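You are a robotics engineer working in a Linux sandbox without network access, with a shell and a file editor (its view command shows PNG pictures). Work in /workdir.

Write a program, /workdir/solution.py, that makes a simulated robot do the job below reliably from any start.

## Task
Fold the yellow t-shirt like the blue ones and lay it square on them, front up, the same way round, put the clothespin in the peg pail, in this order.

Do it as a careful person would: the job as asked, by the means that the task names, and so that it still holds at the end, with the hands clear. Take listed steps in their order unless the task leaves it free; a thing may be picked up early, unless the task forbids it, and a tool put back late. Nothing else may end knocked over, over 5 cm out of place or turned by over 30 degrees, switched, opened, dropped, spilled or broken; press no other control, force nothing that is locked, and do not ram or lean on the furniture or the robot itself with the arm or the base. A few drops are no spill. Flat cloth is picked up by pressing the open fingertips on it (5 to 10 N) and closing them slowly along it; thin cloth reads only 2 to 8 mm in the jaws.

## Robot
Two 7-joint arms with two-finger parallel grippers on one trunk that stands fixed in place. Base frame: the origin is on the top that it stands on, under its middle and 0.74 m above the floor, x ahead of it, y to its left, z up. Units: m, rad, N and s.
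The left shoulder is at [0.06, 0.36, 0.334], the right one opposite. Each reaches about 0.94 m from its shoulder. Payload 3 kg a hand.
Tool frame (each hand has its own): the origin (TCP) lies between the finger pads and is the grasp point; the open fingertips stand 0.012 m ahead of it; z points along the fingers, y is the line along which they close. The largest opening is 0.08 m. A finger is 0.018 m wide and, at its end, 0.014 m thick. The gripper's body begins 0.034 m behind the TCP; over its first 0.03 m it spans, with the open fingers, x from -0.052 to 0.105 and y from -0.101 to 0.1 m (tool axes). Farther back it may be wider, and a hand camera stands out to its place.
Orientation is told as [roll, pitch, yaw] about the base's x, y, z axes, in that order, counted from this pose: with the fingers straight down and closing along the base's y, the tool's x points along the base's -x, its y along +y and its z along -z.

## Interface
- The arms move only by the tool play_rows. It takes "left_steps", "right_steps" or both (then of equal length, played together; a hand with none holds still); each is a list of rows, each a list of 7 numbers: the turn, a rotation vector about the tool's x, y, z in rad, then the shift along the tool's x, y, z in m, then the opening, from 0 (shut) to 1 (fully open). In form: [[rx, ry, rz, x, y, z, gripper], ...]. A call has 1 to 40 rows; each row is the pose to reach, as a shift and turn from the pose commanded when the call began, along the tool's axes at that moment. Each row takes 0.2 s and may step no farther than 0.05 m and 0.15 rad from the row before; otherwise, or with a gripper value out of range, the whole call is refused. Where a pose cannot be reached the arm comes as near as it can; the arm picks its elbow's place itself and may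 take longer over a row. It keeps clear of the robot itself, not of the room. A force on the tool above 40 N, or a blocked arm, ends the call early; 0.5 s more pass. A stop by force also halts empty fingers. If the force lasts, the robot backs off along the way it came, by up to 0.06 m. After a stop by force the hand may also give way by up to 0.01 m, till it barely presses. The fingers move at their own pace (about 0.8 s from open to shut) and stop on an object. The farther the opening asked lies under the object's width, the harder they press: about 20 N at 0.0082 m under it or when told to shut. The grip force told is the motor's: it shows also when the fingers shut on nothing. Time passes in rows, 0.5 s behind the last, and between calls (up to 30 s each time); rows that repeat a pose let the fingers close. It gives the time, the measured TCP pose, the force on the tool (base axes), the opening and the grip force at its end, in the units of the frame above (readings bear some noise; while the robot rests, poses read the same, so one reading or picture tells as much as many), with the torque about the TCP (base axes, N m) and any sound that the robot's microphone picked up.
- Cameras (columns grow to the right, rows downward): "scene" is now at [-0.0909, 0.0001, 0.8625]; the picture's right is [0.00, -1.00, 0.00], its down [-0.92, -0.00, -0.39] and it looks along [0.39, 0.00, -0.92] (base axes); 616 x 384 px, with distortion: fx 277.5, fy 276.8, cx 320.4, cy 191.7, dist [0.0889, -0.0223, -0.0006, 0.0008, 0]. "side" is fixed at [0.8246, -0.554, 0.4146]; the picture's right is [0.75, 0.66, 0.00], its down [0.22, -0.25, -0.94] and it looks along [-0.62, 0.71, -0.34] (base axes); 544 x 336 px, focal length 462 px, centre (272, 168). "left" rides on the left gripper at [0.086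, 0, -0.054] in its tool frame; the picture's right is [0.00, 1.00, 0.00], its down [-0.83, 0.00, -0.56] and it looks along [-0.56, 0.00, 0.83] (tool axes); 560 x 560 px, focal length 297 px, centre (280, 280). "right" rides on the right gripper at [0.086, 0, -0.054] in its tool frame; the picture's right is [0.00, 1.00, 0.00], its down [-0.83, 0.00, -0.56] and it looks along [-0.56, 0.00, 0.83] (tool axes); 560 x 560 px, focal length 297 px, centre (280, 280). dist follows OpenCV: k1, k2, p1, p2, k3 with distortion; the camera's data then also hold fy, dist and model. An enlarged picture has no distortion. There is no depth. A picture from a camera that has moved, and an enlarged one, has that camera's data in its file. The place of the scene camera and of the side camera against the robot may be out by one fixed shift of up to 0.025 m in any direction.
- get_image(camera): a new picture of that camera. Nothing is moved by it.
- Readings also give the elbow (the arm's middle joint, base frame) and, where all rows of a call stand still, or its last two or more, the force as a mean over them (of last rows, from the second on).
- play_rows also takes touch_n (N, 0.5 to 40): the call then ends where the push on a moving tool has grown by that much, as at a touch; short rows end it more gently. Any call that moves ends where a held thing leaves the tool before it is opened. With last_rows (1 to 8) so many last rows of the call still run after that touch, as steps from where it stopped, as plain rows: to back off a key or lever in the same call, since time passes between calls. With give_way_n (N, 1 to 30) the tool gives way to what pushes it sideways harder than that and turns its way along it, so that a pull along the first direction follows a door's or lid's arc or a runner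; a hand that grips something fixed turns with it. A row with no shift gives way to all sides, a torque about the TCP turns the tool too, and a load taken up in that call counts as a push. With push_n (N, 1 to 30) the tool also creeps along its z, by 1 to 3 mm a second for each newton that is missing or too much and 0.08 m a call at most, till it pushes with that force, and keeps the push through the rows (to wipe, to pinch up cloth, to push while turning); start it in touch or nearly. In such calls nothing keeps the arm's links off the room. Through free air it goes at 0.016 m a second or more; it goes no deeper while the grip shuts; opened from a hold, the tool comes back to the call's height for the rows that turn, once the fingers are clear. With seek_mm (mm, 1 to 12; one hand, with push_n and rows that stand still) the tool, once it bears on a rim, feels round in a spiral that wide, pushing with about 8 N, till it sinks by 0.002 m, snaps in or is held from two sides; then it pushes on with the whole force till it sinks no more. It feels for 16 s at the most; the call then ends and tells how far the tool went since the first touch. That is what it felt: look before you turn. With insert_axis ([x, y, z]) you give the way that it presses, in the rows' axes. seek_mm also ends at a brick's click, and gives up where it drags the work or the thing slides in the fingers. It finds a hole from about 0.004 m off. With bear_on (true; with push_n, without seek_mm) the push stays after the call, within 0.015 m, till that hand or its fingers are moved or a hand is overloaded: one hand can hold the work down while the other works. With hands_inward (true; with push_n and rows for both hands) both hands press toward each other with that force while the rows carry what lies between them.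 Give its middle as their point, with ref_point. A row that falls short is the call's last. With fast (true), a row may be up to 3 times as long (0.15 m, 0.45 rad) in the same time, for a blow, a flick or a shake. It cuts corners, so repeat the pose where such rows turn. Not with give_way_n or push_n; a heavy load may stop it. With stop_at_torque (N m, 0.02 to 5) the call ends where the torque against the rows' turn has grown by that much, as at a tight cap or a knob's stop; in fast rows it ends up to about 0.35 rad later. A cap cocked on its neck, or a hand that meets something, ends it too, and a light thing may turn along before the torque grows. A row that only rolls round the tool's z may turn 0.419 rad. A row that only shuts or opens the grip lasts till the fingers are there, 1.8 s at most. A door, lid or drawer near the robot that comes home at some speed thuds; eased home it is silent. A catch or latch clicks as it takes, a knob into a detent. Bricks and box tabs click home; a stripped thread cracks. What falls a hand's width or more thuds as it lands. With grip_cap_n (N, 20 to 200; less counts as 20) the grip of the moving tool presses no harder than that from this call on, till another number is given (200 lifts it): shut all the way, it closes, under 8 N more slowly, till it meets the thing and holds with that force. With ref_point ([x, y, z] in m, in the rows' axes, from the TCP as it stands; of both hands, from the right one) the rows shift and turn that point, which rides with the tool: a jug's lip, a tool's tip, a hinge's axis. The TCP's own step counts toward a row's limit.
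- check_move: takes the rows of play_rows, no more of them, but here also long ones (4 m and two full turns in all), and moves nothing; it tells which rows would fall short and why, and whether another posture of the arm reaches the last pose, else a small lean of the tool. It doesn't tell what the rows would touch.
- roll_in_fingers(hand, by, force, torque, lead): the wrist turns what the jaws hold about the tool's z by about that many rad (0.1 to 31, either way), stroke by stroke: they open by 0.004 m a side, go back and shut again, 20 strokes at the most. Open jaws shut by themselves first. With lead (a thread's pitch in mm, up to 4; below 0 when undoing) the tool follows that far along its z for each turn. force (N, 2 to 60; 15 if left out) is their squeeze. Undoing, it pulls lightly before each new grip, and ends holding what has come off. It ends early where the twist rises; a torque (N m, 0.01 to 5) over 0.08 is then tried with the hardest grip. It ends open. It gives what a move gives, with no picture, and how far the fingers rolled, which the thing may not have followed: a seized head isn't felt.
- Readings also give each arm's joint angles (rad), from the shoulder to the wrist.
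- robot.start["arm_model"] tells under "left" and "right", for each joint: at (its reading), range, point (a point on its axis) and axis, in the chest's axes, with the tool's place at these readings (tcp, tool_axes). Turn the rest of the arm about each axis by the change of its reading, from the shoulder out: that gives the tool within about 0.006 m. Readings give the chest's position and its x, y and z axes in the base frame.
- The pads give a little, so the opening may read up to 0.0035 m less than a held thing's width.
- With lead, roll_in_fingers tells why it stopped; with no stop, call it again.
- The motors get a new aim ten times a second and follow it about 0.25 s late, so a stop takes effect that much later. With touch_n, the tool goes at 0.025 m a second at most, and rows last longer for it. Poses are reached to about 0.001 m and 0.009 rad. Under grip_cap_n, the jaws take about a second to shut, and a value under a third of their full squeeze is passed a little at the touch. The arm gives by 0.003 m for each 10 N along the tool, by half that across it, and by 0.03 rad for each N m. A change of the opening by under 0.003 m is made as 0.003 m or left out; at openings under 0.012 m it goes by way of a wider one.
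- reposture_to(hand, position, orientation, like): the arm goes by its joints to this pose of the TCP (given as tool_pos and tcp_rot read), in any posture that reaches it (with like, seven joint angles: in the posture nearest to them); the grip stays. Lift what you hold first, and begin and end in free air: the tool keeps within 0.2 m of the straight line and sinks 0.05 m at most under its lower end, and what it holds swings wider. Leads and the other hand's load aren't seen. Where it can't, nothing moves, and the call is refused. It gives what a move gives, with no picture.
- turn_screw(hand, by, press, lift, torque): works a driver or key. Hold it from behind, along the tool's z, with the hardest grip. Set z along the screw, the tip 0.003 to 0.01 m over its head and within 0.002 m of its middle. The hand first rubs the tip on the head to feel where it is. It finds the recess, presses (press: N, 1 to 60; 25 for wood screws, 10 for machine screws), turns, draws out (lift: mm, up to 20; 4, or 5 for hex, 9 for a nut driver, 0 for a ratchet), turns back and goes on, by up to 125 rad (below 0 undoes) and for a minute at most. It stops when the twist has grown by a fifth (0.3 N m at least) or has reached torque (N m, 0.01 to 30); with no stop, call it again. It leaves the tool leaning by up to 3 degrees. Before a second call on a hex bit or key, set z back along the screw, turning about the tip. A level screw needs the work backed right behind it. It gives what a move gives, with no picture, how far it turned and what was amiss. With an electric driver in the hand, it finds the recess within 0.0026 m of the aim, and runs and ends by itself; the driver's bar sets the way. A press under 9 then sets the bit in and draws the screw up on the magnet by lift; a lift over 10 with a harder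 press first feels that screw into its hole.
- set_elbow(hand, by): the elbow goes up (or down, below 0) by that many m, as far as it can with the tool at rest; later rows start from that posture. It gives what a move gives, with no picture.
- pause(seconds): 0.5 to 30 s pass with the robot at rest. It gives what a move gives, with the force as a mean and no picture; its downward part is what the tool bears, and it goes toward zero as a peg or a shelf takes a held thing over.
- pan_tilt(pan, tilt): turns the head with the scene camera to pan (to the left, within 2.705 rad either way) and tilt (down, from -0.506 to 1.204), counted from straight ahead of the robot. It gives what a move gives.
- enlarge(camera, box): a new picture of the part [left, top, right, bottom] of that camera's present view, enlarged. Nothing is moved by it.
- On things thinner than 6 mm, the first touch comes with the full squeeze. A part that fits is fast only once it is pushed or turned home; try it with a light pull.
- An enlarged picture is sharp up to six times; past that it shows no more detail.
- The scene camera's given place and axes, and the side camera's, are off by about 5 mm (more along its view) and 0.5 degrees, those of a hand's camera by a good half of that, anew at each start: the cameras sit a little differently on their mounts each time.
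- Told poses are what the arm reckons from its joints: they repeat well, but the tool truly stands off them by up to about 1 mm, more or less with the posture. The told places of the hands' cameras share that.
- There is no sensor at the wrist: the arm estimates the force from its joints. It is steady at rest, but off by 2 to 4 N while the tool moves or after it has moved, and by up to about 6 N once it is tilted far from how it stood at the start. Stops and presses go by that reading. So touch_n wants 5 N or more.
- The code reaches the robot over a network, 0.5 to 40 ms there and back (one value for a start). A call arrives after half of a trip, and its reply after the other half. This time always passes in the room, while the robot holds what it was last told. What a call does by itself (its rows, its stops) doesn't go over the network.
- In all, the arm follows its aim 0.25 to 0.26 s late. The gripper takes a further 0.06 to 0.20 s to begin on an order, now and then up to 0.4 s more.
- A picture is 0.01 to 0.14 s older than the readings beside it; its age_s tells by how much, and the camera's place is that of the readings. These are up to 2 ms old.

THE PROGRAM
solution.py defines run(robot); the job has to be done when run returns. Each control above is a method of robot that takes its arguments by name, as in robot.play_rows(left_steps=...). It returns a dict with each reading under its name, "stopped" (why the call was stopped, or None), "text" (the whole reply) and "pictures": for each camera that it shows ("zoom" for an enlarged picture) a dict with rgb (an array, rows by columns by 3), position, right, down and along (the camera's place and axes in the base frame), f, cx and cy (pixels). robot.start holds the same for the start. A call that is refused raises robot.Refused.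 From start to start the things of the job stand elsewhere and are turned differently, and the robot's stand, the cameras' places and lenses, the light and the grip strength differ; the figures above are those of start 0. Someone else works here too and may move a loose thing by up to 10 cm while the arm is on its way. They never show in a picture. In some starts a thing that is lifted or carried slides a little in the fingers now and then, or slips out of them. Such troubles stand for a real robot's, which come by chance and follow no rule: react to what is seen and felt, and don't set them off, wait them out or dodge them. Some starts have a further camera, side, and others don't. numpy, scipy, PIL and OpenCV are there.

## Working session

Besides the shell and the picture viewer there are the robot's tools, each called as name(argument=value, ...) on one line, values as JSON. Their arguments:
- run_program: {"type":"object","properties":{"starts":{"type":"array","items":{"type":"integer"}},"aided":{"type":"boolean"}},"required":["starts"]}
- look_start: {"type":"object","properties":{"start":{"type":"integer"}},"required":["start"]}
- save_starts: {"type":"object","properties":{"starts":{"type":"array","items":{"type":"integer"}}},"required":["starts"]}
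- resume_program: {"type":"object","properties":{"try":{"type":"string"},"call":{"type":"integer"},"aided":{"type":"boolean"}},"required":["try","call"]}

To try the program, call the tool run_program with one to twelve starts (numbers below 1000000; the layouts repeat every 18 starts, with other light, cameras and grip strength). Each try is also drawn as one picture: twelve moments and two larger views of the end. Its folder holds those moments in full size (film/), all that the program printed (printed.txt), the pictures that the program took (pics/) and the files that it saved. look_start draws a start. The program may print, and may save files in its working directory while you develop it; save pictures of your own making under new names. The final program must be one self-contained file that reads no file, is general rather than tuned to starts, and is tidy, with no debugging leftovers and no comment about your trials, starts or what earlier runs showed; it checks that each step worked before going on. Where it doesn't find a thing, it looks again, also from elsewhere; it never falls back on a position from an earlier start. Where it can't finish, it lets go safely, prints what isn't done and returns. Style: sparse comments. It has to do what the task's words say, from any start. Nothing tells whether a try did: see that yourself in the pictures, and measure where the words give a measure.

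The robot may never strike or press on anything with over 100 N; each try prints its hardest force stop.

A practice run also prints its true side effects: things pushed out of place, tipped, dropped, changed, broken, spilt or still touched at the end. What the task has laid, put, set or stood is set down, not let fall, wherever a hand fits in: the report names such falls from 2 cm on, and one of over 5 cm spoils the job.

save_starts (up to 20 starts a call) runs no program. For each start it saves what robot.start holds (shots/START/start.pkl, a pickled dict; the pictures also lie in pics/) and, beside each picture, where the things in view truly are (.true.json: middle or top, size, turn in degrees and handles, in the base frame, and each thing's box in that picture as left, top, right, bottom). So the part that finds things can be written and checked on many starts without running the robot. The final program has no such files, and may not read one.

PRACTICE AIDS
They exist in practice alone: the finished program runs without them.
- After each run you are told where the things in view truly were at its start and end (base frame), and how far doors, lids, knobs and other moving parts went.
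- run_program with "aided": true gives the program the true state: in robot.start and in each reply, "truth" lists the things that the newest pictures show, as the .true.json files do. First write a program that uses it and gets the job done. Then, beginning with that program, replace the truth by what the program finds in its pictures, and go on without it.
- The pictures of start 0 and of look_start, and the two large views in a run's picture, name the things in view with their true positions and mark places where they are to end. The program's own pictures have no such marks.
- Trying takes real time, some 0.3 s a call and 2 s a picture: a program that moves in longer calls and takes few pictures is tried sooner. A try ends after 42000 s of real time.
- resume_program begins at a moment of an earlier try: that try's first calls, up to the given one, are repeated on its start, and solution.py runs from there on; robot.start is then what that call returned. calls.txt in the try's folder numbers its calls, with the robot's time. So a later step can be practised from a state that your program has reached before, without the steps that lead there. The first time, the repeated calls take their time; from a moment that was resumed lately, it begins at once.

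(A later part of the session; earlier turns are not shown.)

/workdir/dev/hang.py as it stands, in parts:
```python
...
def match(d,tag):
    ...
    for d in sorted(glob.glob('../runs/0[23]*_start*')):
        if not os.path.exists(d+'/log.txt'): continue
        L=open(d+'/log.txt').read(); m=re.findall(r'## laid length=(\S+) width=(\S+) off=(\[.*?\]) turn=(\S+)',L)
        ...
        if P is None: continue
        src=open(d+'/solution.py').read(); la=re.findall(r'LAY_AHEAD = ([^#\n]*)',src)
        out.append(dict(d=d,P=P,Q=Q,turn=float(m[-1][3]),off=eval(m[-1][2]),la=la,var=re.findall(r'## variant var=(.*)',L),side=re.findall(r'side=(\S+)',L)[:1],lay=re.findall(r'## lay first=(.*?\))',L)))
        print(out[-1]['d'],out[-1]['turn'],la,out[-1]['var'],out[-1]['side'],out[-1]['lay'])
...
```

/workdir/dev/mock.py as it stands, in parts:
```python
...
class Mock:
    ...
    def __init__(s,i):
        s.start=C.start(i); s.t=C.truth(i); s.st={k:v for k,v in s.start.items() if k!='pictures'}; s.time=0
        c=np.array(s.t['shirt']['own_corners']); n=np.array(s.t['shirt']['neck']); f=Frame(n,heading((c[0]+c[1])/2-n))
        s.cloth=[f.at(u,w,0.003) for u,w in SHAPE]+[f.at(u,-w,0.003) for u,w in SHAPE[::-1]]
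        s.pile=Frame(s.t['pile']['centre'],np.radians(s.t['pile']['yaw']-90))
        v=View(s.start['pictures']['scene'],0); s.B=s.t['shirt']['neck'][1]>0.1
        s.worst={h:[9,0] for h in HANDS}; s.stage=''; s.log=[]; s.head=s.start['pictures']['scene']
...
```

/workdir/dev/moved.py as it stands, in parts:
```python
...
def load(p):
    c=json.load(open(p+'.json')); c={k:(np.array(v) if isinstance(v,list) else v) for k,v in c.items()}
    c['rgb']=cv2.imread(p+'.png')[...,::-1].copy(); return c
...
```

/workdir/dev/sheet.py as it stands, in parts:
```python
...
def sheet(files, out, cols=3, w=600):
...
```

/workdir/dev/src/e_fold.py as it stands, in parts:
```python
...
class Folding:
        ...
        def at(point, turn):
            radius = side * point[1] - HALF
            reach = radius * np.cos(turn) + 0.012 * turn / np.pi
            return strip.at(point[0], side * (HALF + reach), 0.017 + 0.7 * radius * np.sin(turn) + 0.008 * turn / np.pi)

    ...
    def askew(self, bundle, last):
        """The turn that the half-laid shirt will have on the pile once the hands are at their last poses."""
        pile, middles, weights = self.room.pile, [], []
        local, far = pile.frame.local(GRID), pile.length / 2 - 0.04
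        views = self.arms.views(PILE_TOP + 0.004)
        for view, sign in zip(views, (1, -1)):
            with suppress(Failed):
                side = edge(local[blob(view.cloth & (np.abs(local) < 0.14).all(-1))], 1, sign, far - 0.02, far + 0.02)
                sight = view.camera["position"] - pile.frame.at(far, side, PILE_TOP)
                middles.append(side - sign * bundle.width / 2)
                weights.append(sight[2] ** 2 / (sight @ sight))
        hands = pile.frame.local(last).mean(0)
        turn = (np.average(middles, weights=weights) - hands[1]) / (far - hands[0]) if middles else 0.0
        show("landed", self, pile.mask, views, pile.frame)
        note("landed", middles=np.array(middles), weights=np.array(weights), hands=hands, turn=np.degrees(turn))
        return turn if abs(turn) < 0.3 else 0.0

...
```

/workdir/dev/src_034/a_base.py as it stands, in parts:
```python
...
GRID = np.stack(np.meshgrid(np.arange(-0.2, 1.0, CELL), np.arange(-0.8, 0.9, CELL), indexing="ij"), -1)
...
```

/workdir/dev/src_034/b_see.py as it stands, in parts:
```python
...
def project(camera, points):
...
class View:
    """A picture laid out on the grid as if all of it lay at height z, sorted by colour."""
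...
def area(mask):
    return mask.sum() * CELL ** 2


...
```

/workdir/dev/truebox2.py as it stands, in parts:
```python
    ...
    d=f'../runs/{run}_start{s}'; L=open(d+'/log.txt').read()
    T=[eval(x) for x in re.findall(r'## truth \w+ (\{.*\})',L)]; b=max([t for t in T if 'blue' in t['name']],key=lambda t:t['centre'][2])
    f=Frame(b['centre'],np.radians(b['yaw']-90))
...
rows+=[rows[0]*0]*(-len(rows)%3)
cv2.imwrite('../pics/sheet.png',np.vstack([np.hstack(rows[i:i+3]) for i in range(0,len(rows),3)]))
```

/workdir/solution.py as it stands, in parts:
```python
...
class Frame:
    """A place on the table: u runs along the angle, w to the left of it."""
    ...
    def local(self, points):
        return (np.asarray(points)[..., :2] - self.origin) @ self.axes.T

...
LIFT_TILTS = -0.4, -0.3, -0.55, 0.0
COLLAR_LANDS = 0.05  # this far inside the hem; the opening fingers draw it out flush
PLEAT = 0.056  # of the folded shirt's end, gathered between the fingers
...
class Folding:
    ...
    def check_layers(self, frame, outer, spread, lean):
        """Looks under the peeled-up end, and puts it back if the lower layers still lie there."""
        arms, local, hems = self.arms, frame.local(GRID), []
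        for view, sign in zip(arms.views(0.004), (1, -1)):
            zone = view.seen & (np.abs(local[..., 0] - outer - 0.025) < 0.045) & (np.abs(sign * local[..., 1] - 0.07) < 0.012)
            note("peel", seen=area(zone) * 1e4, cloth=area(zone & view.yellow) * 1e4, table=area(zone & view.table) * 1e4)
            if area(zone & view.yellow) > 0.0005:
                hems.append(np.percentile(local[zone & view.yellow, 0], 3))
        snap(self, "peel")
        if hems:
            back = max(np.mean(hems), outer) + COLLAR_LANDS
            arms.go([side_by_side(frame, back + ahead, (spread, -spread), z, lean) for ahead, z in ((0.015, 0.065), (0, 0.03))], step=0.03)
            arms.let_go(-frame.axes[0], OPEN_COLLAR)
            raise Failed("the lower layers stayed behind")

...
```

View /workdir/pics/sheet.png

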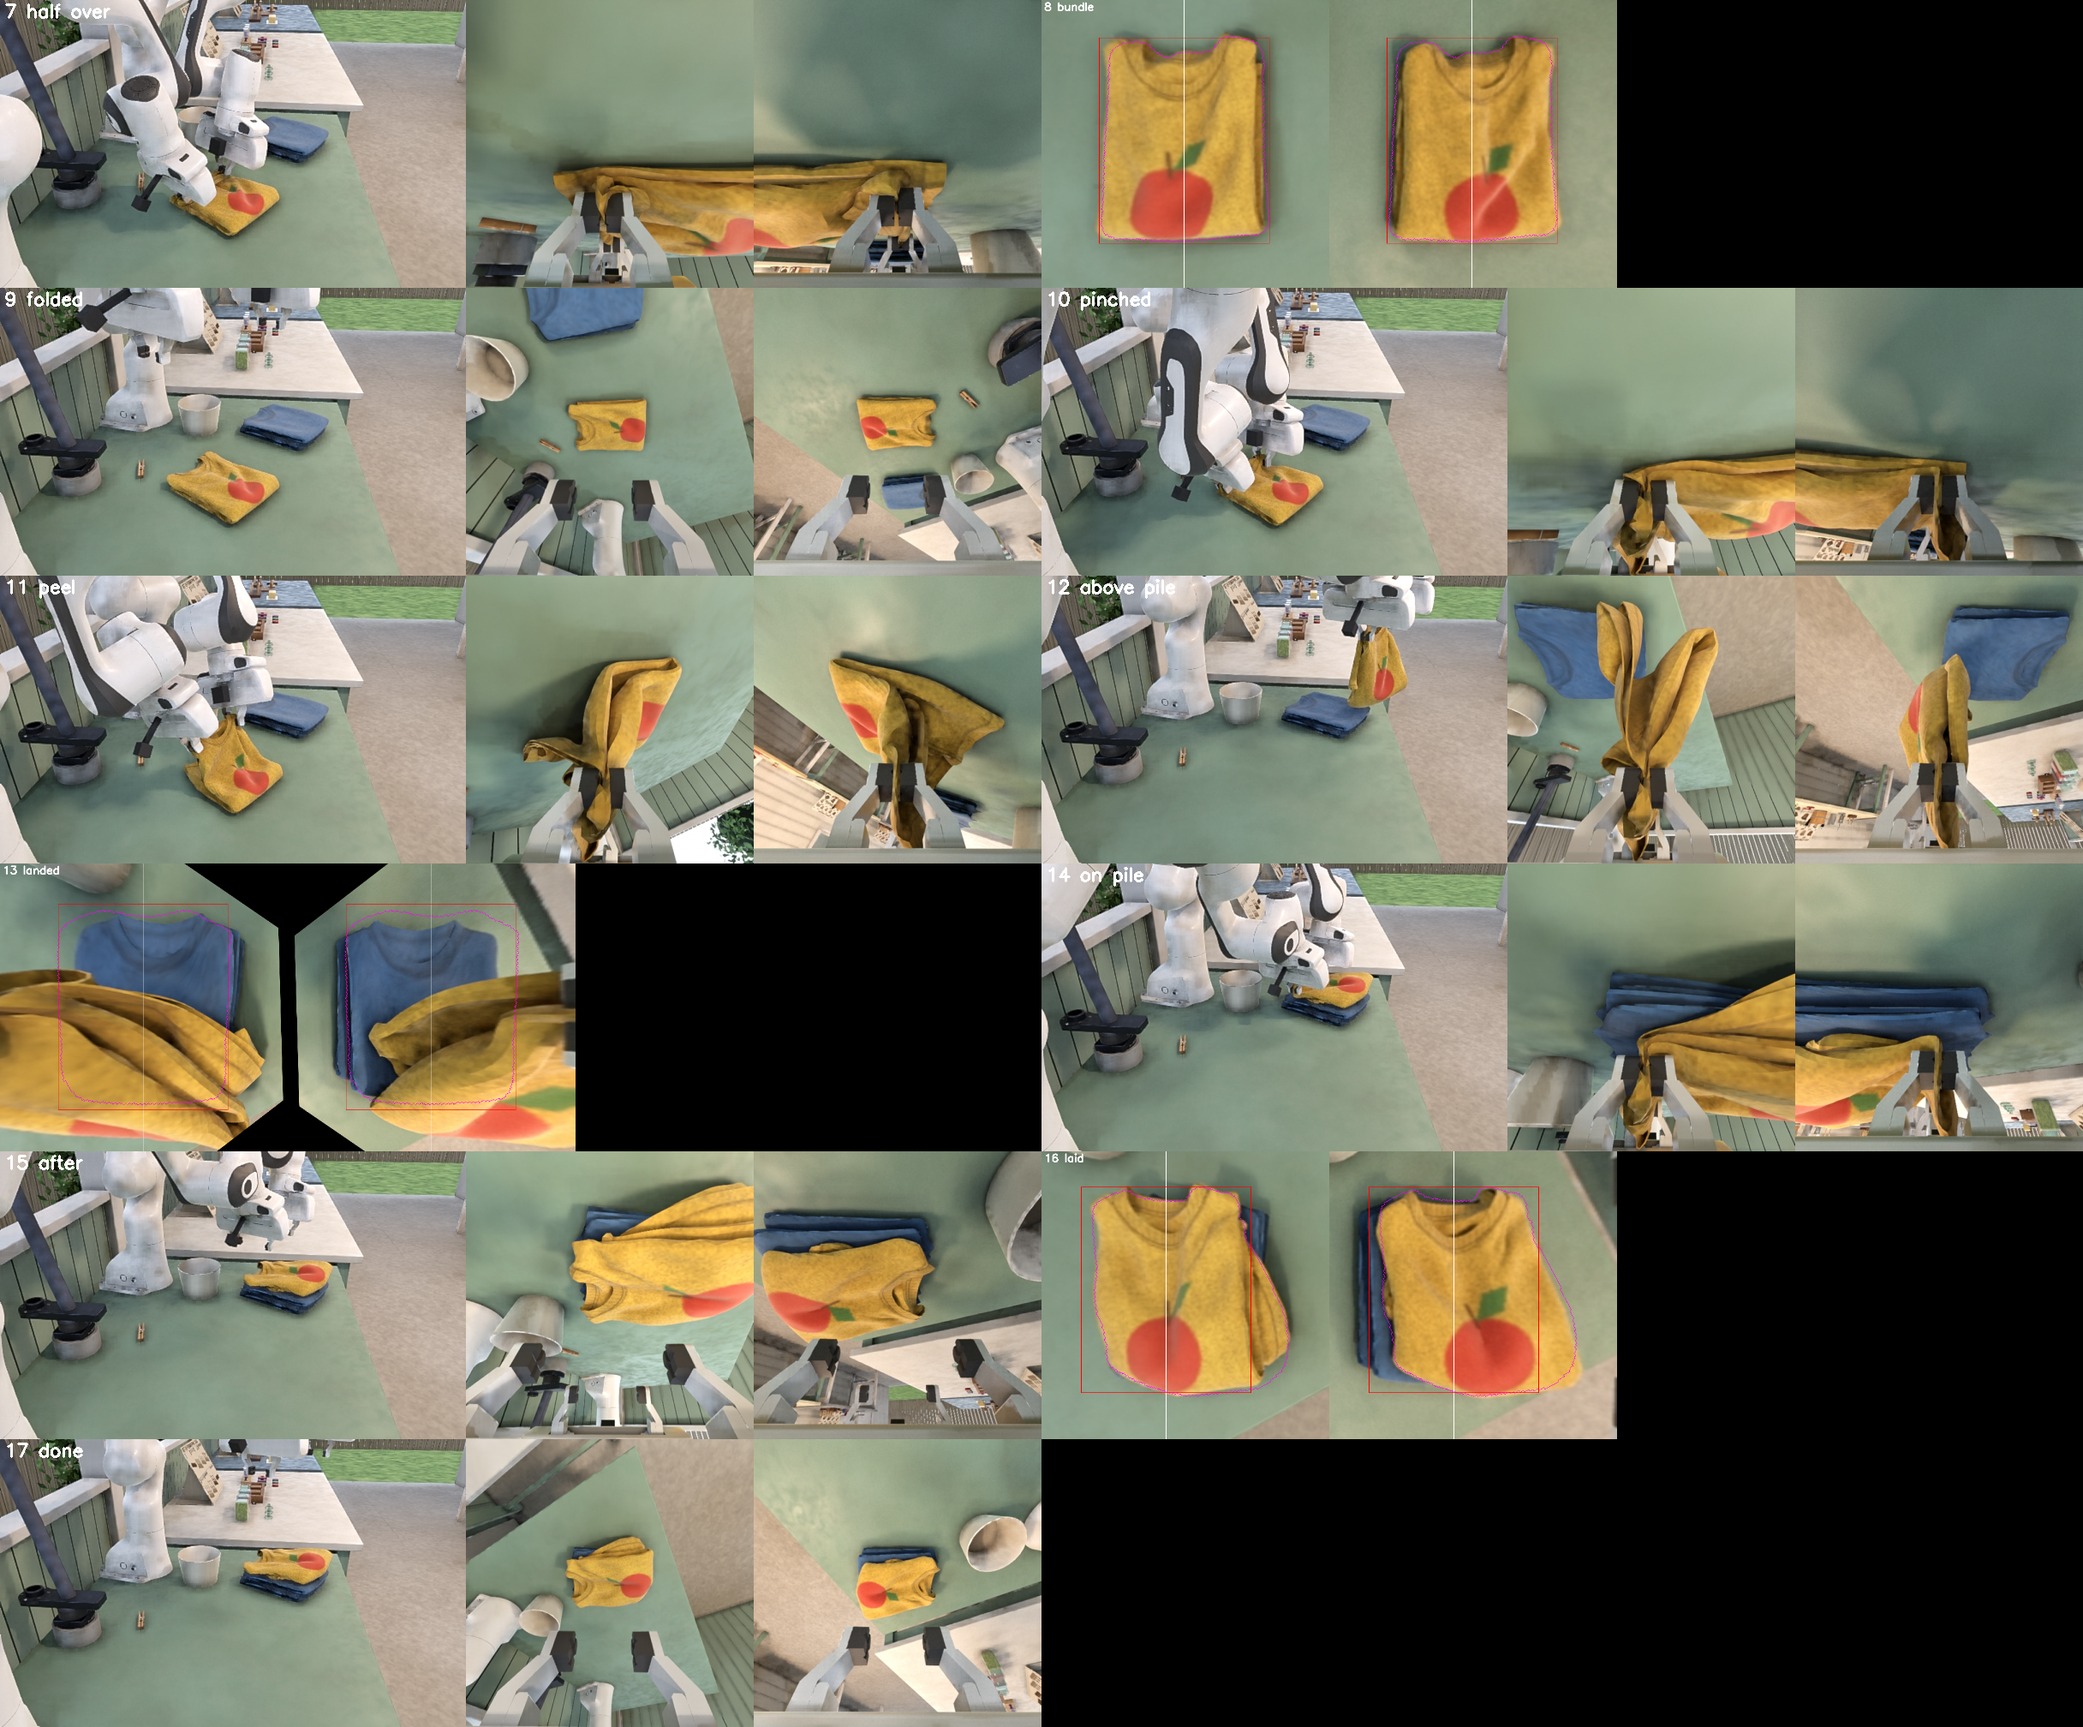

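```bash
cd /workdir/dev; cat > layers.py <<'E'
from hang import *
rows=[]
for d in sorted(glob.glob('../runs/02[3-9]_start*')+glob.glob('../runs/03[4-9]_start*')+glob.glob('../runs/04*_start*')):
    if not os.path.exists(d+'/log.txt'): continue
    L=open(d+'/log.txt').read()
    if '## peel' not in L: continue
    src=open(d+'/solution.py').read(); var=eval((re.findall(r'## variant var=(.*)',L)or['{}'])[0])
    cl=var.get('COLLAR_LANDS',re.findall(r'COLLAR_LANDS = ([\d.]+)',src)[:1]); pl=var.get('PLEAT',re.findall(r'PLEAT = ([\d.]+)',src)[:1])
    seg=L[:L.index('## peel')]; ops=re.findall(r' op (\S+)',seg)[-4:]; zs=[eval(x)[2] for x in re.findall(r'    [lr] (\[.*?\])',seg)[-4:-2]]
    T=[eval(x) for x in re.findall(r'## truth \w+ (\{.*\})',L)]; s=''
    if T and any('blue' in t['name'] for t in T):
        b=max([t for t in T if 'blue' in t['name']],key=lambda t:t['centre'][2]); f=Frame(b['centre'],np.radians(b['yaw']-90)); y=[t for t in T if 'yellow' in t['name']][-1]
        s='hem %6.3f %6.3f neck %6.3f box %6.3f %6.3f'%(*f.local(y['own_corners'])[:2,0],f.local(y['neck'])[0],f.local(y['corners'])[:,0].min(),f.local(y['corners'])[:,0].max())
    print(d[8:].replace('_start',' '),cl,pl,' '.join(o[2:].ljust(4,'0') for o in ops),zs,re.findall(r'## bundle length=(\S+)',L),len(re.findall('stayed behind',L)),s)
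E
python3 layers.py
```

```text
023 0 ['0.06'] ['0.05'] 0074 0087 0055 0071 [0.019, 0.018] ['0.208'] 0 
023 1 ['0.06'] ['0.05'] 0078 0068 0070 0046 [0.02, 0.019] ['0.212'] 0 
023 12 ['0.06'] ['0.05'] 0083 0069 0076 0051 [0.02, 0.02] ['0.210'] 0 
023 15 ['0.06'] ['0.05'] 0086 0088 0078 0075 [0.02, 0.019] ['0.202'] 0 
023 16 ['0.06'] ['0.05'] 0068 0065 0049 0053 [0.02, 0.018] ['0.209'] 0 
023 17 ['0.06'] ['0.05'] 0077 0083 0074 0072 [0.018, 0.018] ['0.211'] 0 
023 5 ['0.06'] ['0.05'] 0064 0067 0060 0062 [0.018, 0.019] ['0.203'] 0 
023 6 ['0.06'] ['0.05'] 0041 0083 0041 0067 [0.019, 0.02] ['0.215'] 0 
023 9 ['0.06'] ['0.05'] 0063 0066 0059 0049 [0.02, 0.018] ['0.217'] 0 
024 0 ['0.06'] ['0.05'] 0083 0074 0071 0069 [0.019, 0.02] ['0.214'] 0 
024 14 ['0.06'] ['0.05'] 0046 0091 0045 0088 [0.023, 0.02] ['0.209'] 0 
024 15 ['0.06'] ['0.05'] 0089 0093 0085 0085 [0.019, 0.019] ['0.207'] 0 
024 16 ['0.06'] ['0.05'] 0103 0091 0099 0087 [0.019, 0.021] ['0.217'] 0 
024 18 ['0.06'] ['0.05'] 0072 0059 0070 0047 [0.022, 0.022] ['0.211'] 0 
024 25 ['0.06'] ['0.05'] 0083 0068 0075 0065 [0.019, 0.021] ['0.214'] 0 
024 33 ['0.06'] ['0.05'] 0080 0068 0072 0065 [0.019, 0.02] ['0.218'] 0 
024 34 ['0.06'] ['0.05'] 0080 0061 0078 0053 [0.019, 0.02] ['0.213'] 0 
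024 35 ['0.06'] ['0.05'] 0062 0100 0047 0096 [0.022, 0.02] ['0.213'] 0 
024 5 ['0.06'] ['0.05'] 0053 0069 0051 0067 [0.02, 0.02] ['0.214'] 0 
026 36 ['0.06'] ['0.05'] 0040 0053 0040 0053 [0.023, 0.023] ['0.212'] 0 hem -0.088 -0.084 neck -0.093 box -0.097  0.101
026 37 ['0.06'] ['0.05'] 0098 0058 0096 0056 [0.021, 0.02] ['0.210'] 0 hem -0.088 -0.086 neck -0.093 box -0.097  0.102
026 38 ['0.06'] ['0.05'] 0067 0099 0065 0095 [0.021, 0.019] ['0.214'] 0 hem -0.087 -0.083 neck -0.099 box -0.088  0.103
026 39 ['0.06'] ['0.05'] 0094 0088 0087 0077 [0.02, 0.021] ['0.217'] 0 hem -0.100 -0.093 neck -0.097 box -0.100  0.103
026 40 ['0.06'] ['0.05'] 0042 0067 0040 0066 [0.019, 0.023] ['0.214'] 0 hem -0.094 -0.089 neck -0.096 box -0.095  0.115
026 43 ['0.06'] ['0.05'] 0067 0072 0062 0067 [0.02, 0.019] ['0.218'] 0 hem -0.085 -0.076 neck -0.098 box -0.099  0.109
026 44 ['0.06'] ['0.05'] 0062 0054 0050 0046 [0.021, 0.019] ['0.223'] 0 hem -0.090 -0.088 neck -0.099 box -0.099  0.109
026 45 ['0.06'] ['0.05'] 0057 0046 0049 0042 [0.02, 0.02] ['0.216'] 0 hem -0.085 -0.077 neck -0.093 box -0.102  0.115
026 48 ['0.06'] ['0.05'] 0050 0047 0047 0047 [0.021, 0.02] ['0.216'] 0 hem -0.090 -0.093 neck -0.102 box -0.096  0.106
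026 49 ['0.06'] ['0.05'] 0056 0078 0046 0074 [0.023, 0.023] ['0.212'] 0 hem -0.101 -0.088 neck -0.099 box -0.099  0.097
026 52 ['0.06'] ['0.05'] 0084 0109 0076 0091 [0.022, 0.02] ['0.213'] 0 hem -0.100 -0.097 neck -0.102 box -0.110  0.096
026 53 ['0.06'] ['0.05'] 0094 0065 0083 0050 [0.021, 0.02] ['0.212'] 0 hem -0.101 -0.100 neck -0.099 box -0.102  0.103
034 54 0.05 0.056 0060 0057 0052 0057 [0.02, 0.021] ['0.229'] 0 hem -0.075 -0.074 neck -0.103 box -0.103  0.113
034 56 0.043 0.06 0083 0104 0076 0079 [0.022, 0.02] ['0.219'] 0 hem -0.081 -0.078 neck -0.089 box -0.104  0.107
034 57 0.05 0.056 0083 0073 0079 0073 [0.02, 0.022] ['0.224'] 0 hem -0.068 -0.072 neck -0.085 box -0.096  0.120
034 59 0.05 0.056 0081 0046 0073 0043 [0.018, 0.019] ['0.220'] 0 hem -0.082 -0.080 neck -0.097 box -0.100  0.110
034 61 0.043 0.06 0071 0083 0067 0081 [0.019, 0.02] ['0.216'] 0 hem -0.096 -0.090 neck -0.102 box -0.113  0.104
034 62 0.043 0.06 0115 0080 0112 0066 [0.019, 0.022] ['0.213'] 0 hem -0.077 -0.072 neck -0.094 box -0.088  0.111
034 64 0.043 0.06 0088 0092 0085 0090 [0.021, 0.02] ['0.220'] 0 hem -0.073 -0.076 neck -0.086 box -0.098  0.109
034 65 0.043 0.06 0097 0068 0094 0062 [0.019, 0.022] ['0.214'] 0 hem -0.077 -0.080 neck -0.081 box -0.102  0.107
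034 66 0.05 0.056 0090 0084 0087 0081 [0.019, 0.017] ['0.216'] 0 hem -0.092 -0.094 neck -0.091 box -0.096  0.105
034 69 0.05 0.056 0103 0105 0097 0100 [0.022, 0.023] ['0.217'] 0 hem -0.079 -0.079 neck -0.086 box -0.099  0.107
034 70 0.043 0.06 0096 0080 0096 0074 [0.019, 0.022] ['0.218'] 0 hem -0.081 -0.081 neck -0.087 box -0.100  0.108
034 71 0.043 0.06 0092 0077 0071 0065 [0.021, 0.019] ['0.219'] 0 hem -0.087 -0.083 neck -0.093 box -0.095  0.104
038 54 0.05 0.056 0104 0070 0101 0070 [0.019, 0.02] ['0.222'] 0 hem -0.081 -0.081 neck -0.092 box -0.097  0.106
038 57 0.05 0.056 0086 0073 0083 0069 [0.02, 0.022] ['0.218'] 0 hem -0.084 -0.088 neck -0.096 box -0.101  0.104
038 59 0.05 0.056 0065 0081 0061 0076 [0.019, 0.019] ['0.222'] 0 hem -0.082 -0.077 neck -0.094 box -0.101  0.114
038 61 0.05 0.056 0073 0069 0069 0067 [0.018, 0.02] ['0.223'] 0 hem -0.097 -0.087 neck -0.099 box -0.100  0.098
038 62 0.05 0.056 0066 0042 0059 0042 [0.019, 0.02] ['0.220'] 0 hem  0.037 -0.056 neck -0.097 box -0.106  0.103
038 64 0.05 0.056 0064 0070 0062 0067 [0.023, 0.022] ['0.220'] 0 hem -0.068 -0.056 neck -0.076 box -0.090  0.118
038 65 0.05 0.056 0078 0094 0073 0091 [0.018, 0.021] ['0.223'] 0 hem -0.078 -0.089 neck -0.104 box -0.112  0.094
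038 70 0.05 0.056 0080 0090 0077 0080 [0.019, 0.02] ['0.210'] 0 hem -0.081 -0.081 neck -0.089 box -0.101  0.104
```

```bash
cd /workdir/dev; grep -h "## truth after.*yellow" ../runs/038_start5[47]/log.txt; cat > layers2.py <<'E'
from hang import *
def tcp(c):
    r,d,a=c['right'],c['down'],c['along']
    x=-0.829*d-0.559*a; z=-0.559*d+0.829*a
    return c['position']-0.086*x+0.054*z
out=[]
for d in sorted(glob.glob('../runs/02[3-9]_start*')+glob.glob('../runs/03[4-9]_start*')):
    if not os.path.exists(d+'/log.txt'): continue
    L=open(d+'/log.txt').read()
    if '## peel' not in L: continue
    m=re.findall(r'show \d+ bundle frame (\[.*?\]) (\S+)',L)[-1]
    out.append(dict(d=d,pinched=match(d,'pinched'),peel=match(d,'peel'),frame=(eval(m[0]),np.radians(float(m[1])))))
pickle.dump(out,open('layers.pkl','wb'))
T=[]
for e in out:
    a,b=[cv2.imread(p+'.png')[280:420,130:430] for p in e['pinched']]
    im=np.hstack([a,b[:,::-1]]); cv2.putText(im,e['d'][8:].replace('_start',' '),(3,16),0,0.6,(255,255,255),2); T.append(im)
T+=[T[0]*0]*(-len(T)%4)
cv2.imwrite('../pics/sheet.png',np.vstack([np.hstack(T[i:i+4]) for i in range(0,len(T),4)]))
E
python3 layers2.py
```

```text
## truth after {'name': 'small yellow t-shirt', 'centre': [0.5, 0.241, 0.054], 'corners': [[0.599, 0.326, 0.054], [0.418, 0.338, 0.047], [0.385, 0.168, 0.051], [0.588, 0.153, 0.054]], 'top_z': 0.075, 'own_corners': [[0.406, 0.231, 0.051], [0.409, 0.27, 0.05], [0.461, 0.175, 0.056], [0.498, 0.278, 0.05]], 'lies_open': 0.26, 'neck': [0.395, 0.232, 0.044]}
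## truth after {'name': 'small yellow t-shirt', 'centre': [0.526, 0.279, 0.054], 'corners': [[0.619, 0.357, 0.049], [0.448, 0.382, 0.052], [0.404, 0.226, 0.049], [0.604, 0.18, 0.059]], 'top_z': 0.082, 'own_corners': [[0.429, 0.274, 0.054], [0.431, 0.31, 0.048], [0.482, 0.213, 0.056], [0.538, 0.315, 0.05]], 'lies_open': 0.25, 'neck': [0.418, 0.28, 0.044]}
```

View /workdir/pics/sheet.png

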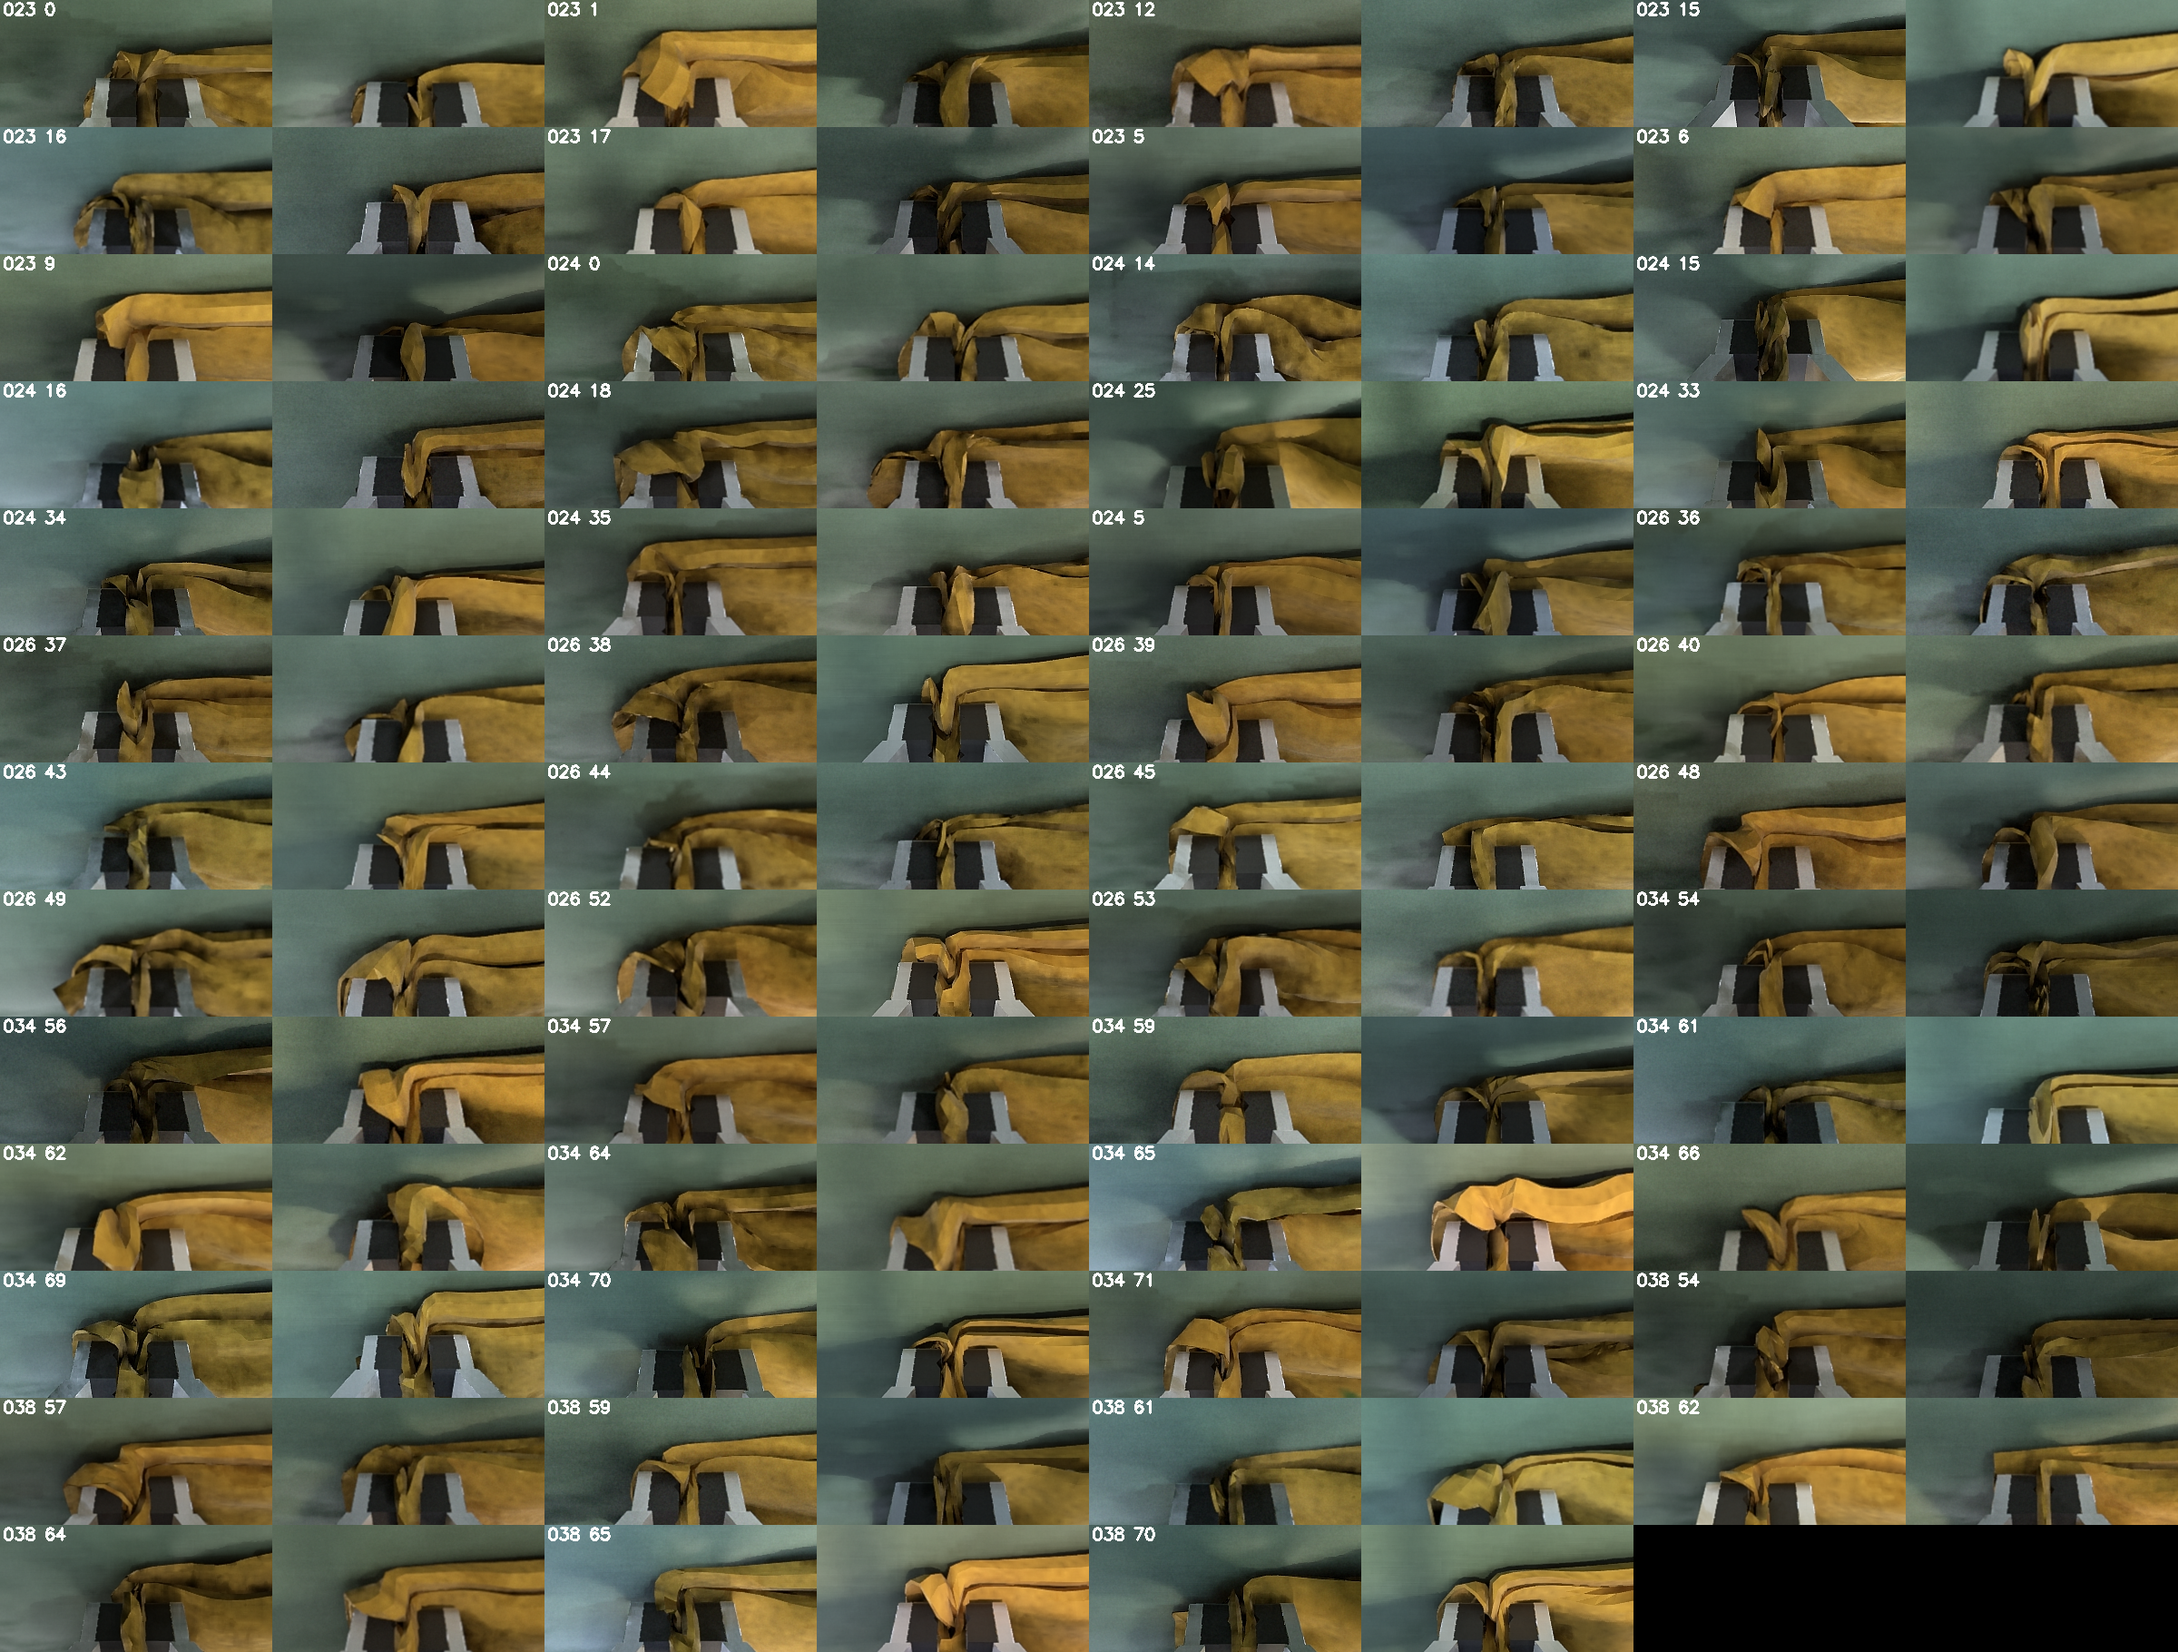

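```bash
cd /workdir/dev; cat > layers3.py <<'E'
from hang import *
def tcp(c):
    r,d,a=c['right'],c['down'],c['along']
    x=-0.829*d-0.559*a; z=-0.559*d+0.829*a
    return c['position']-0.086*x+0.054*z
D=pickle.load(open('layers.pkl','rb')); T=[]
for e in D:
    f=Frame(*e['frame']); cs=[load(p) for p in e['peel']]; outer=np.mean([f.local(tcp(c))[0] for c in cs])-0.1; loc=f.local(GRID); r=[]; ims=[]
    for c,sign in zip(cs,(1,-1)):
        v=View(c,0.004); u=loc[...,0]-outer; w=sign*loc[...,1]; im=c['rgb'][...,::-1].copy()
        for hi,lo in ((0.07,0.0),(0.07,0.03),(0.085,0.03)):
            zone=v.seen&(u>-0.03)&(u<hi)&(w>lo)&(w<0.11); r.append(area(zone&v.yellow)*1e4)
        px=project(c,np.array([f.at(outer+a,sign*b,0.004) for a,b in ((-0.03,0.0),(0.07,0.0),(0.07,0.11),(-0.03,0.11))])); cv2.polylines(im,[px.astype(np.int32)],True,(0,0,255),2)
        ims.append(cv2.resize(im[100:440,:][:,::sign][:,:440],(264,204)))
    print(e['d'][8:].replace('_start',' '),np.round(r,1).tolist()) if max(r)>0 else 0
    im=np.hstack(ims); cv2.putText(im,e['d'][8:].replace('_start',' '),(3,16),0,0.6,(255,255,255),2); T.append(im)
T=T[-32:]; T+=[T[0]*0]*(-len(T)%4)
cv2.imwrite('../pics/sheet.png',np.vstack([np.hstack(T[i:i+4]) for i in range(0,len(T),4)]))
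E
python3 layers3.py
```

```text
038 62 [0.0, 0.0, 0.0, 15.9, 6.3, 10.4]
```

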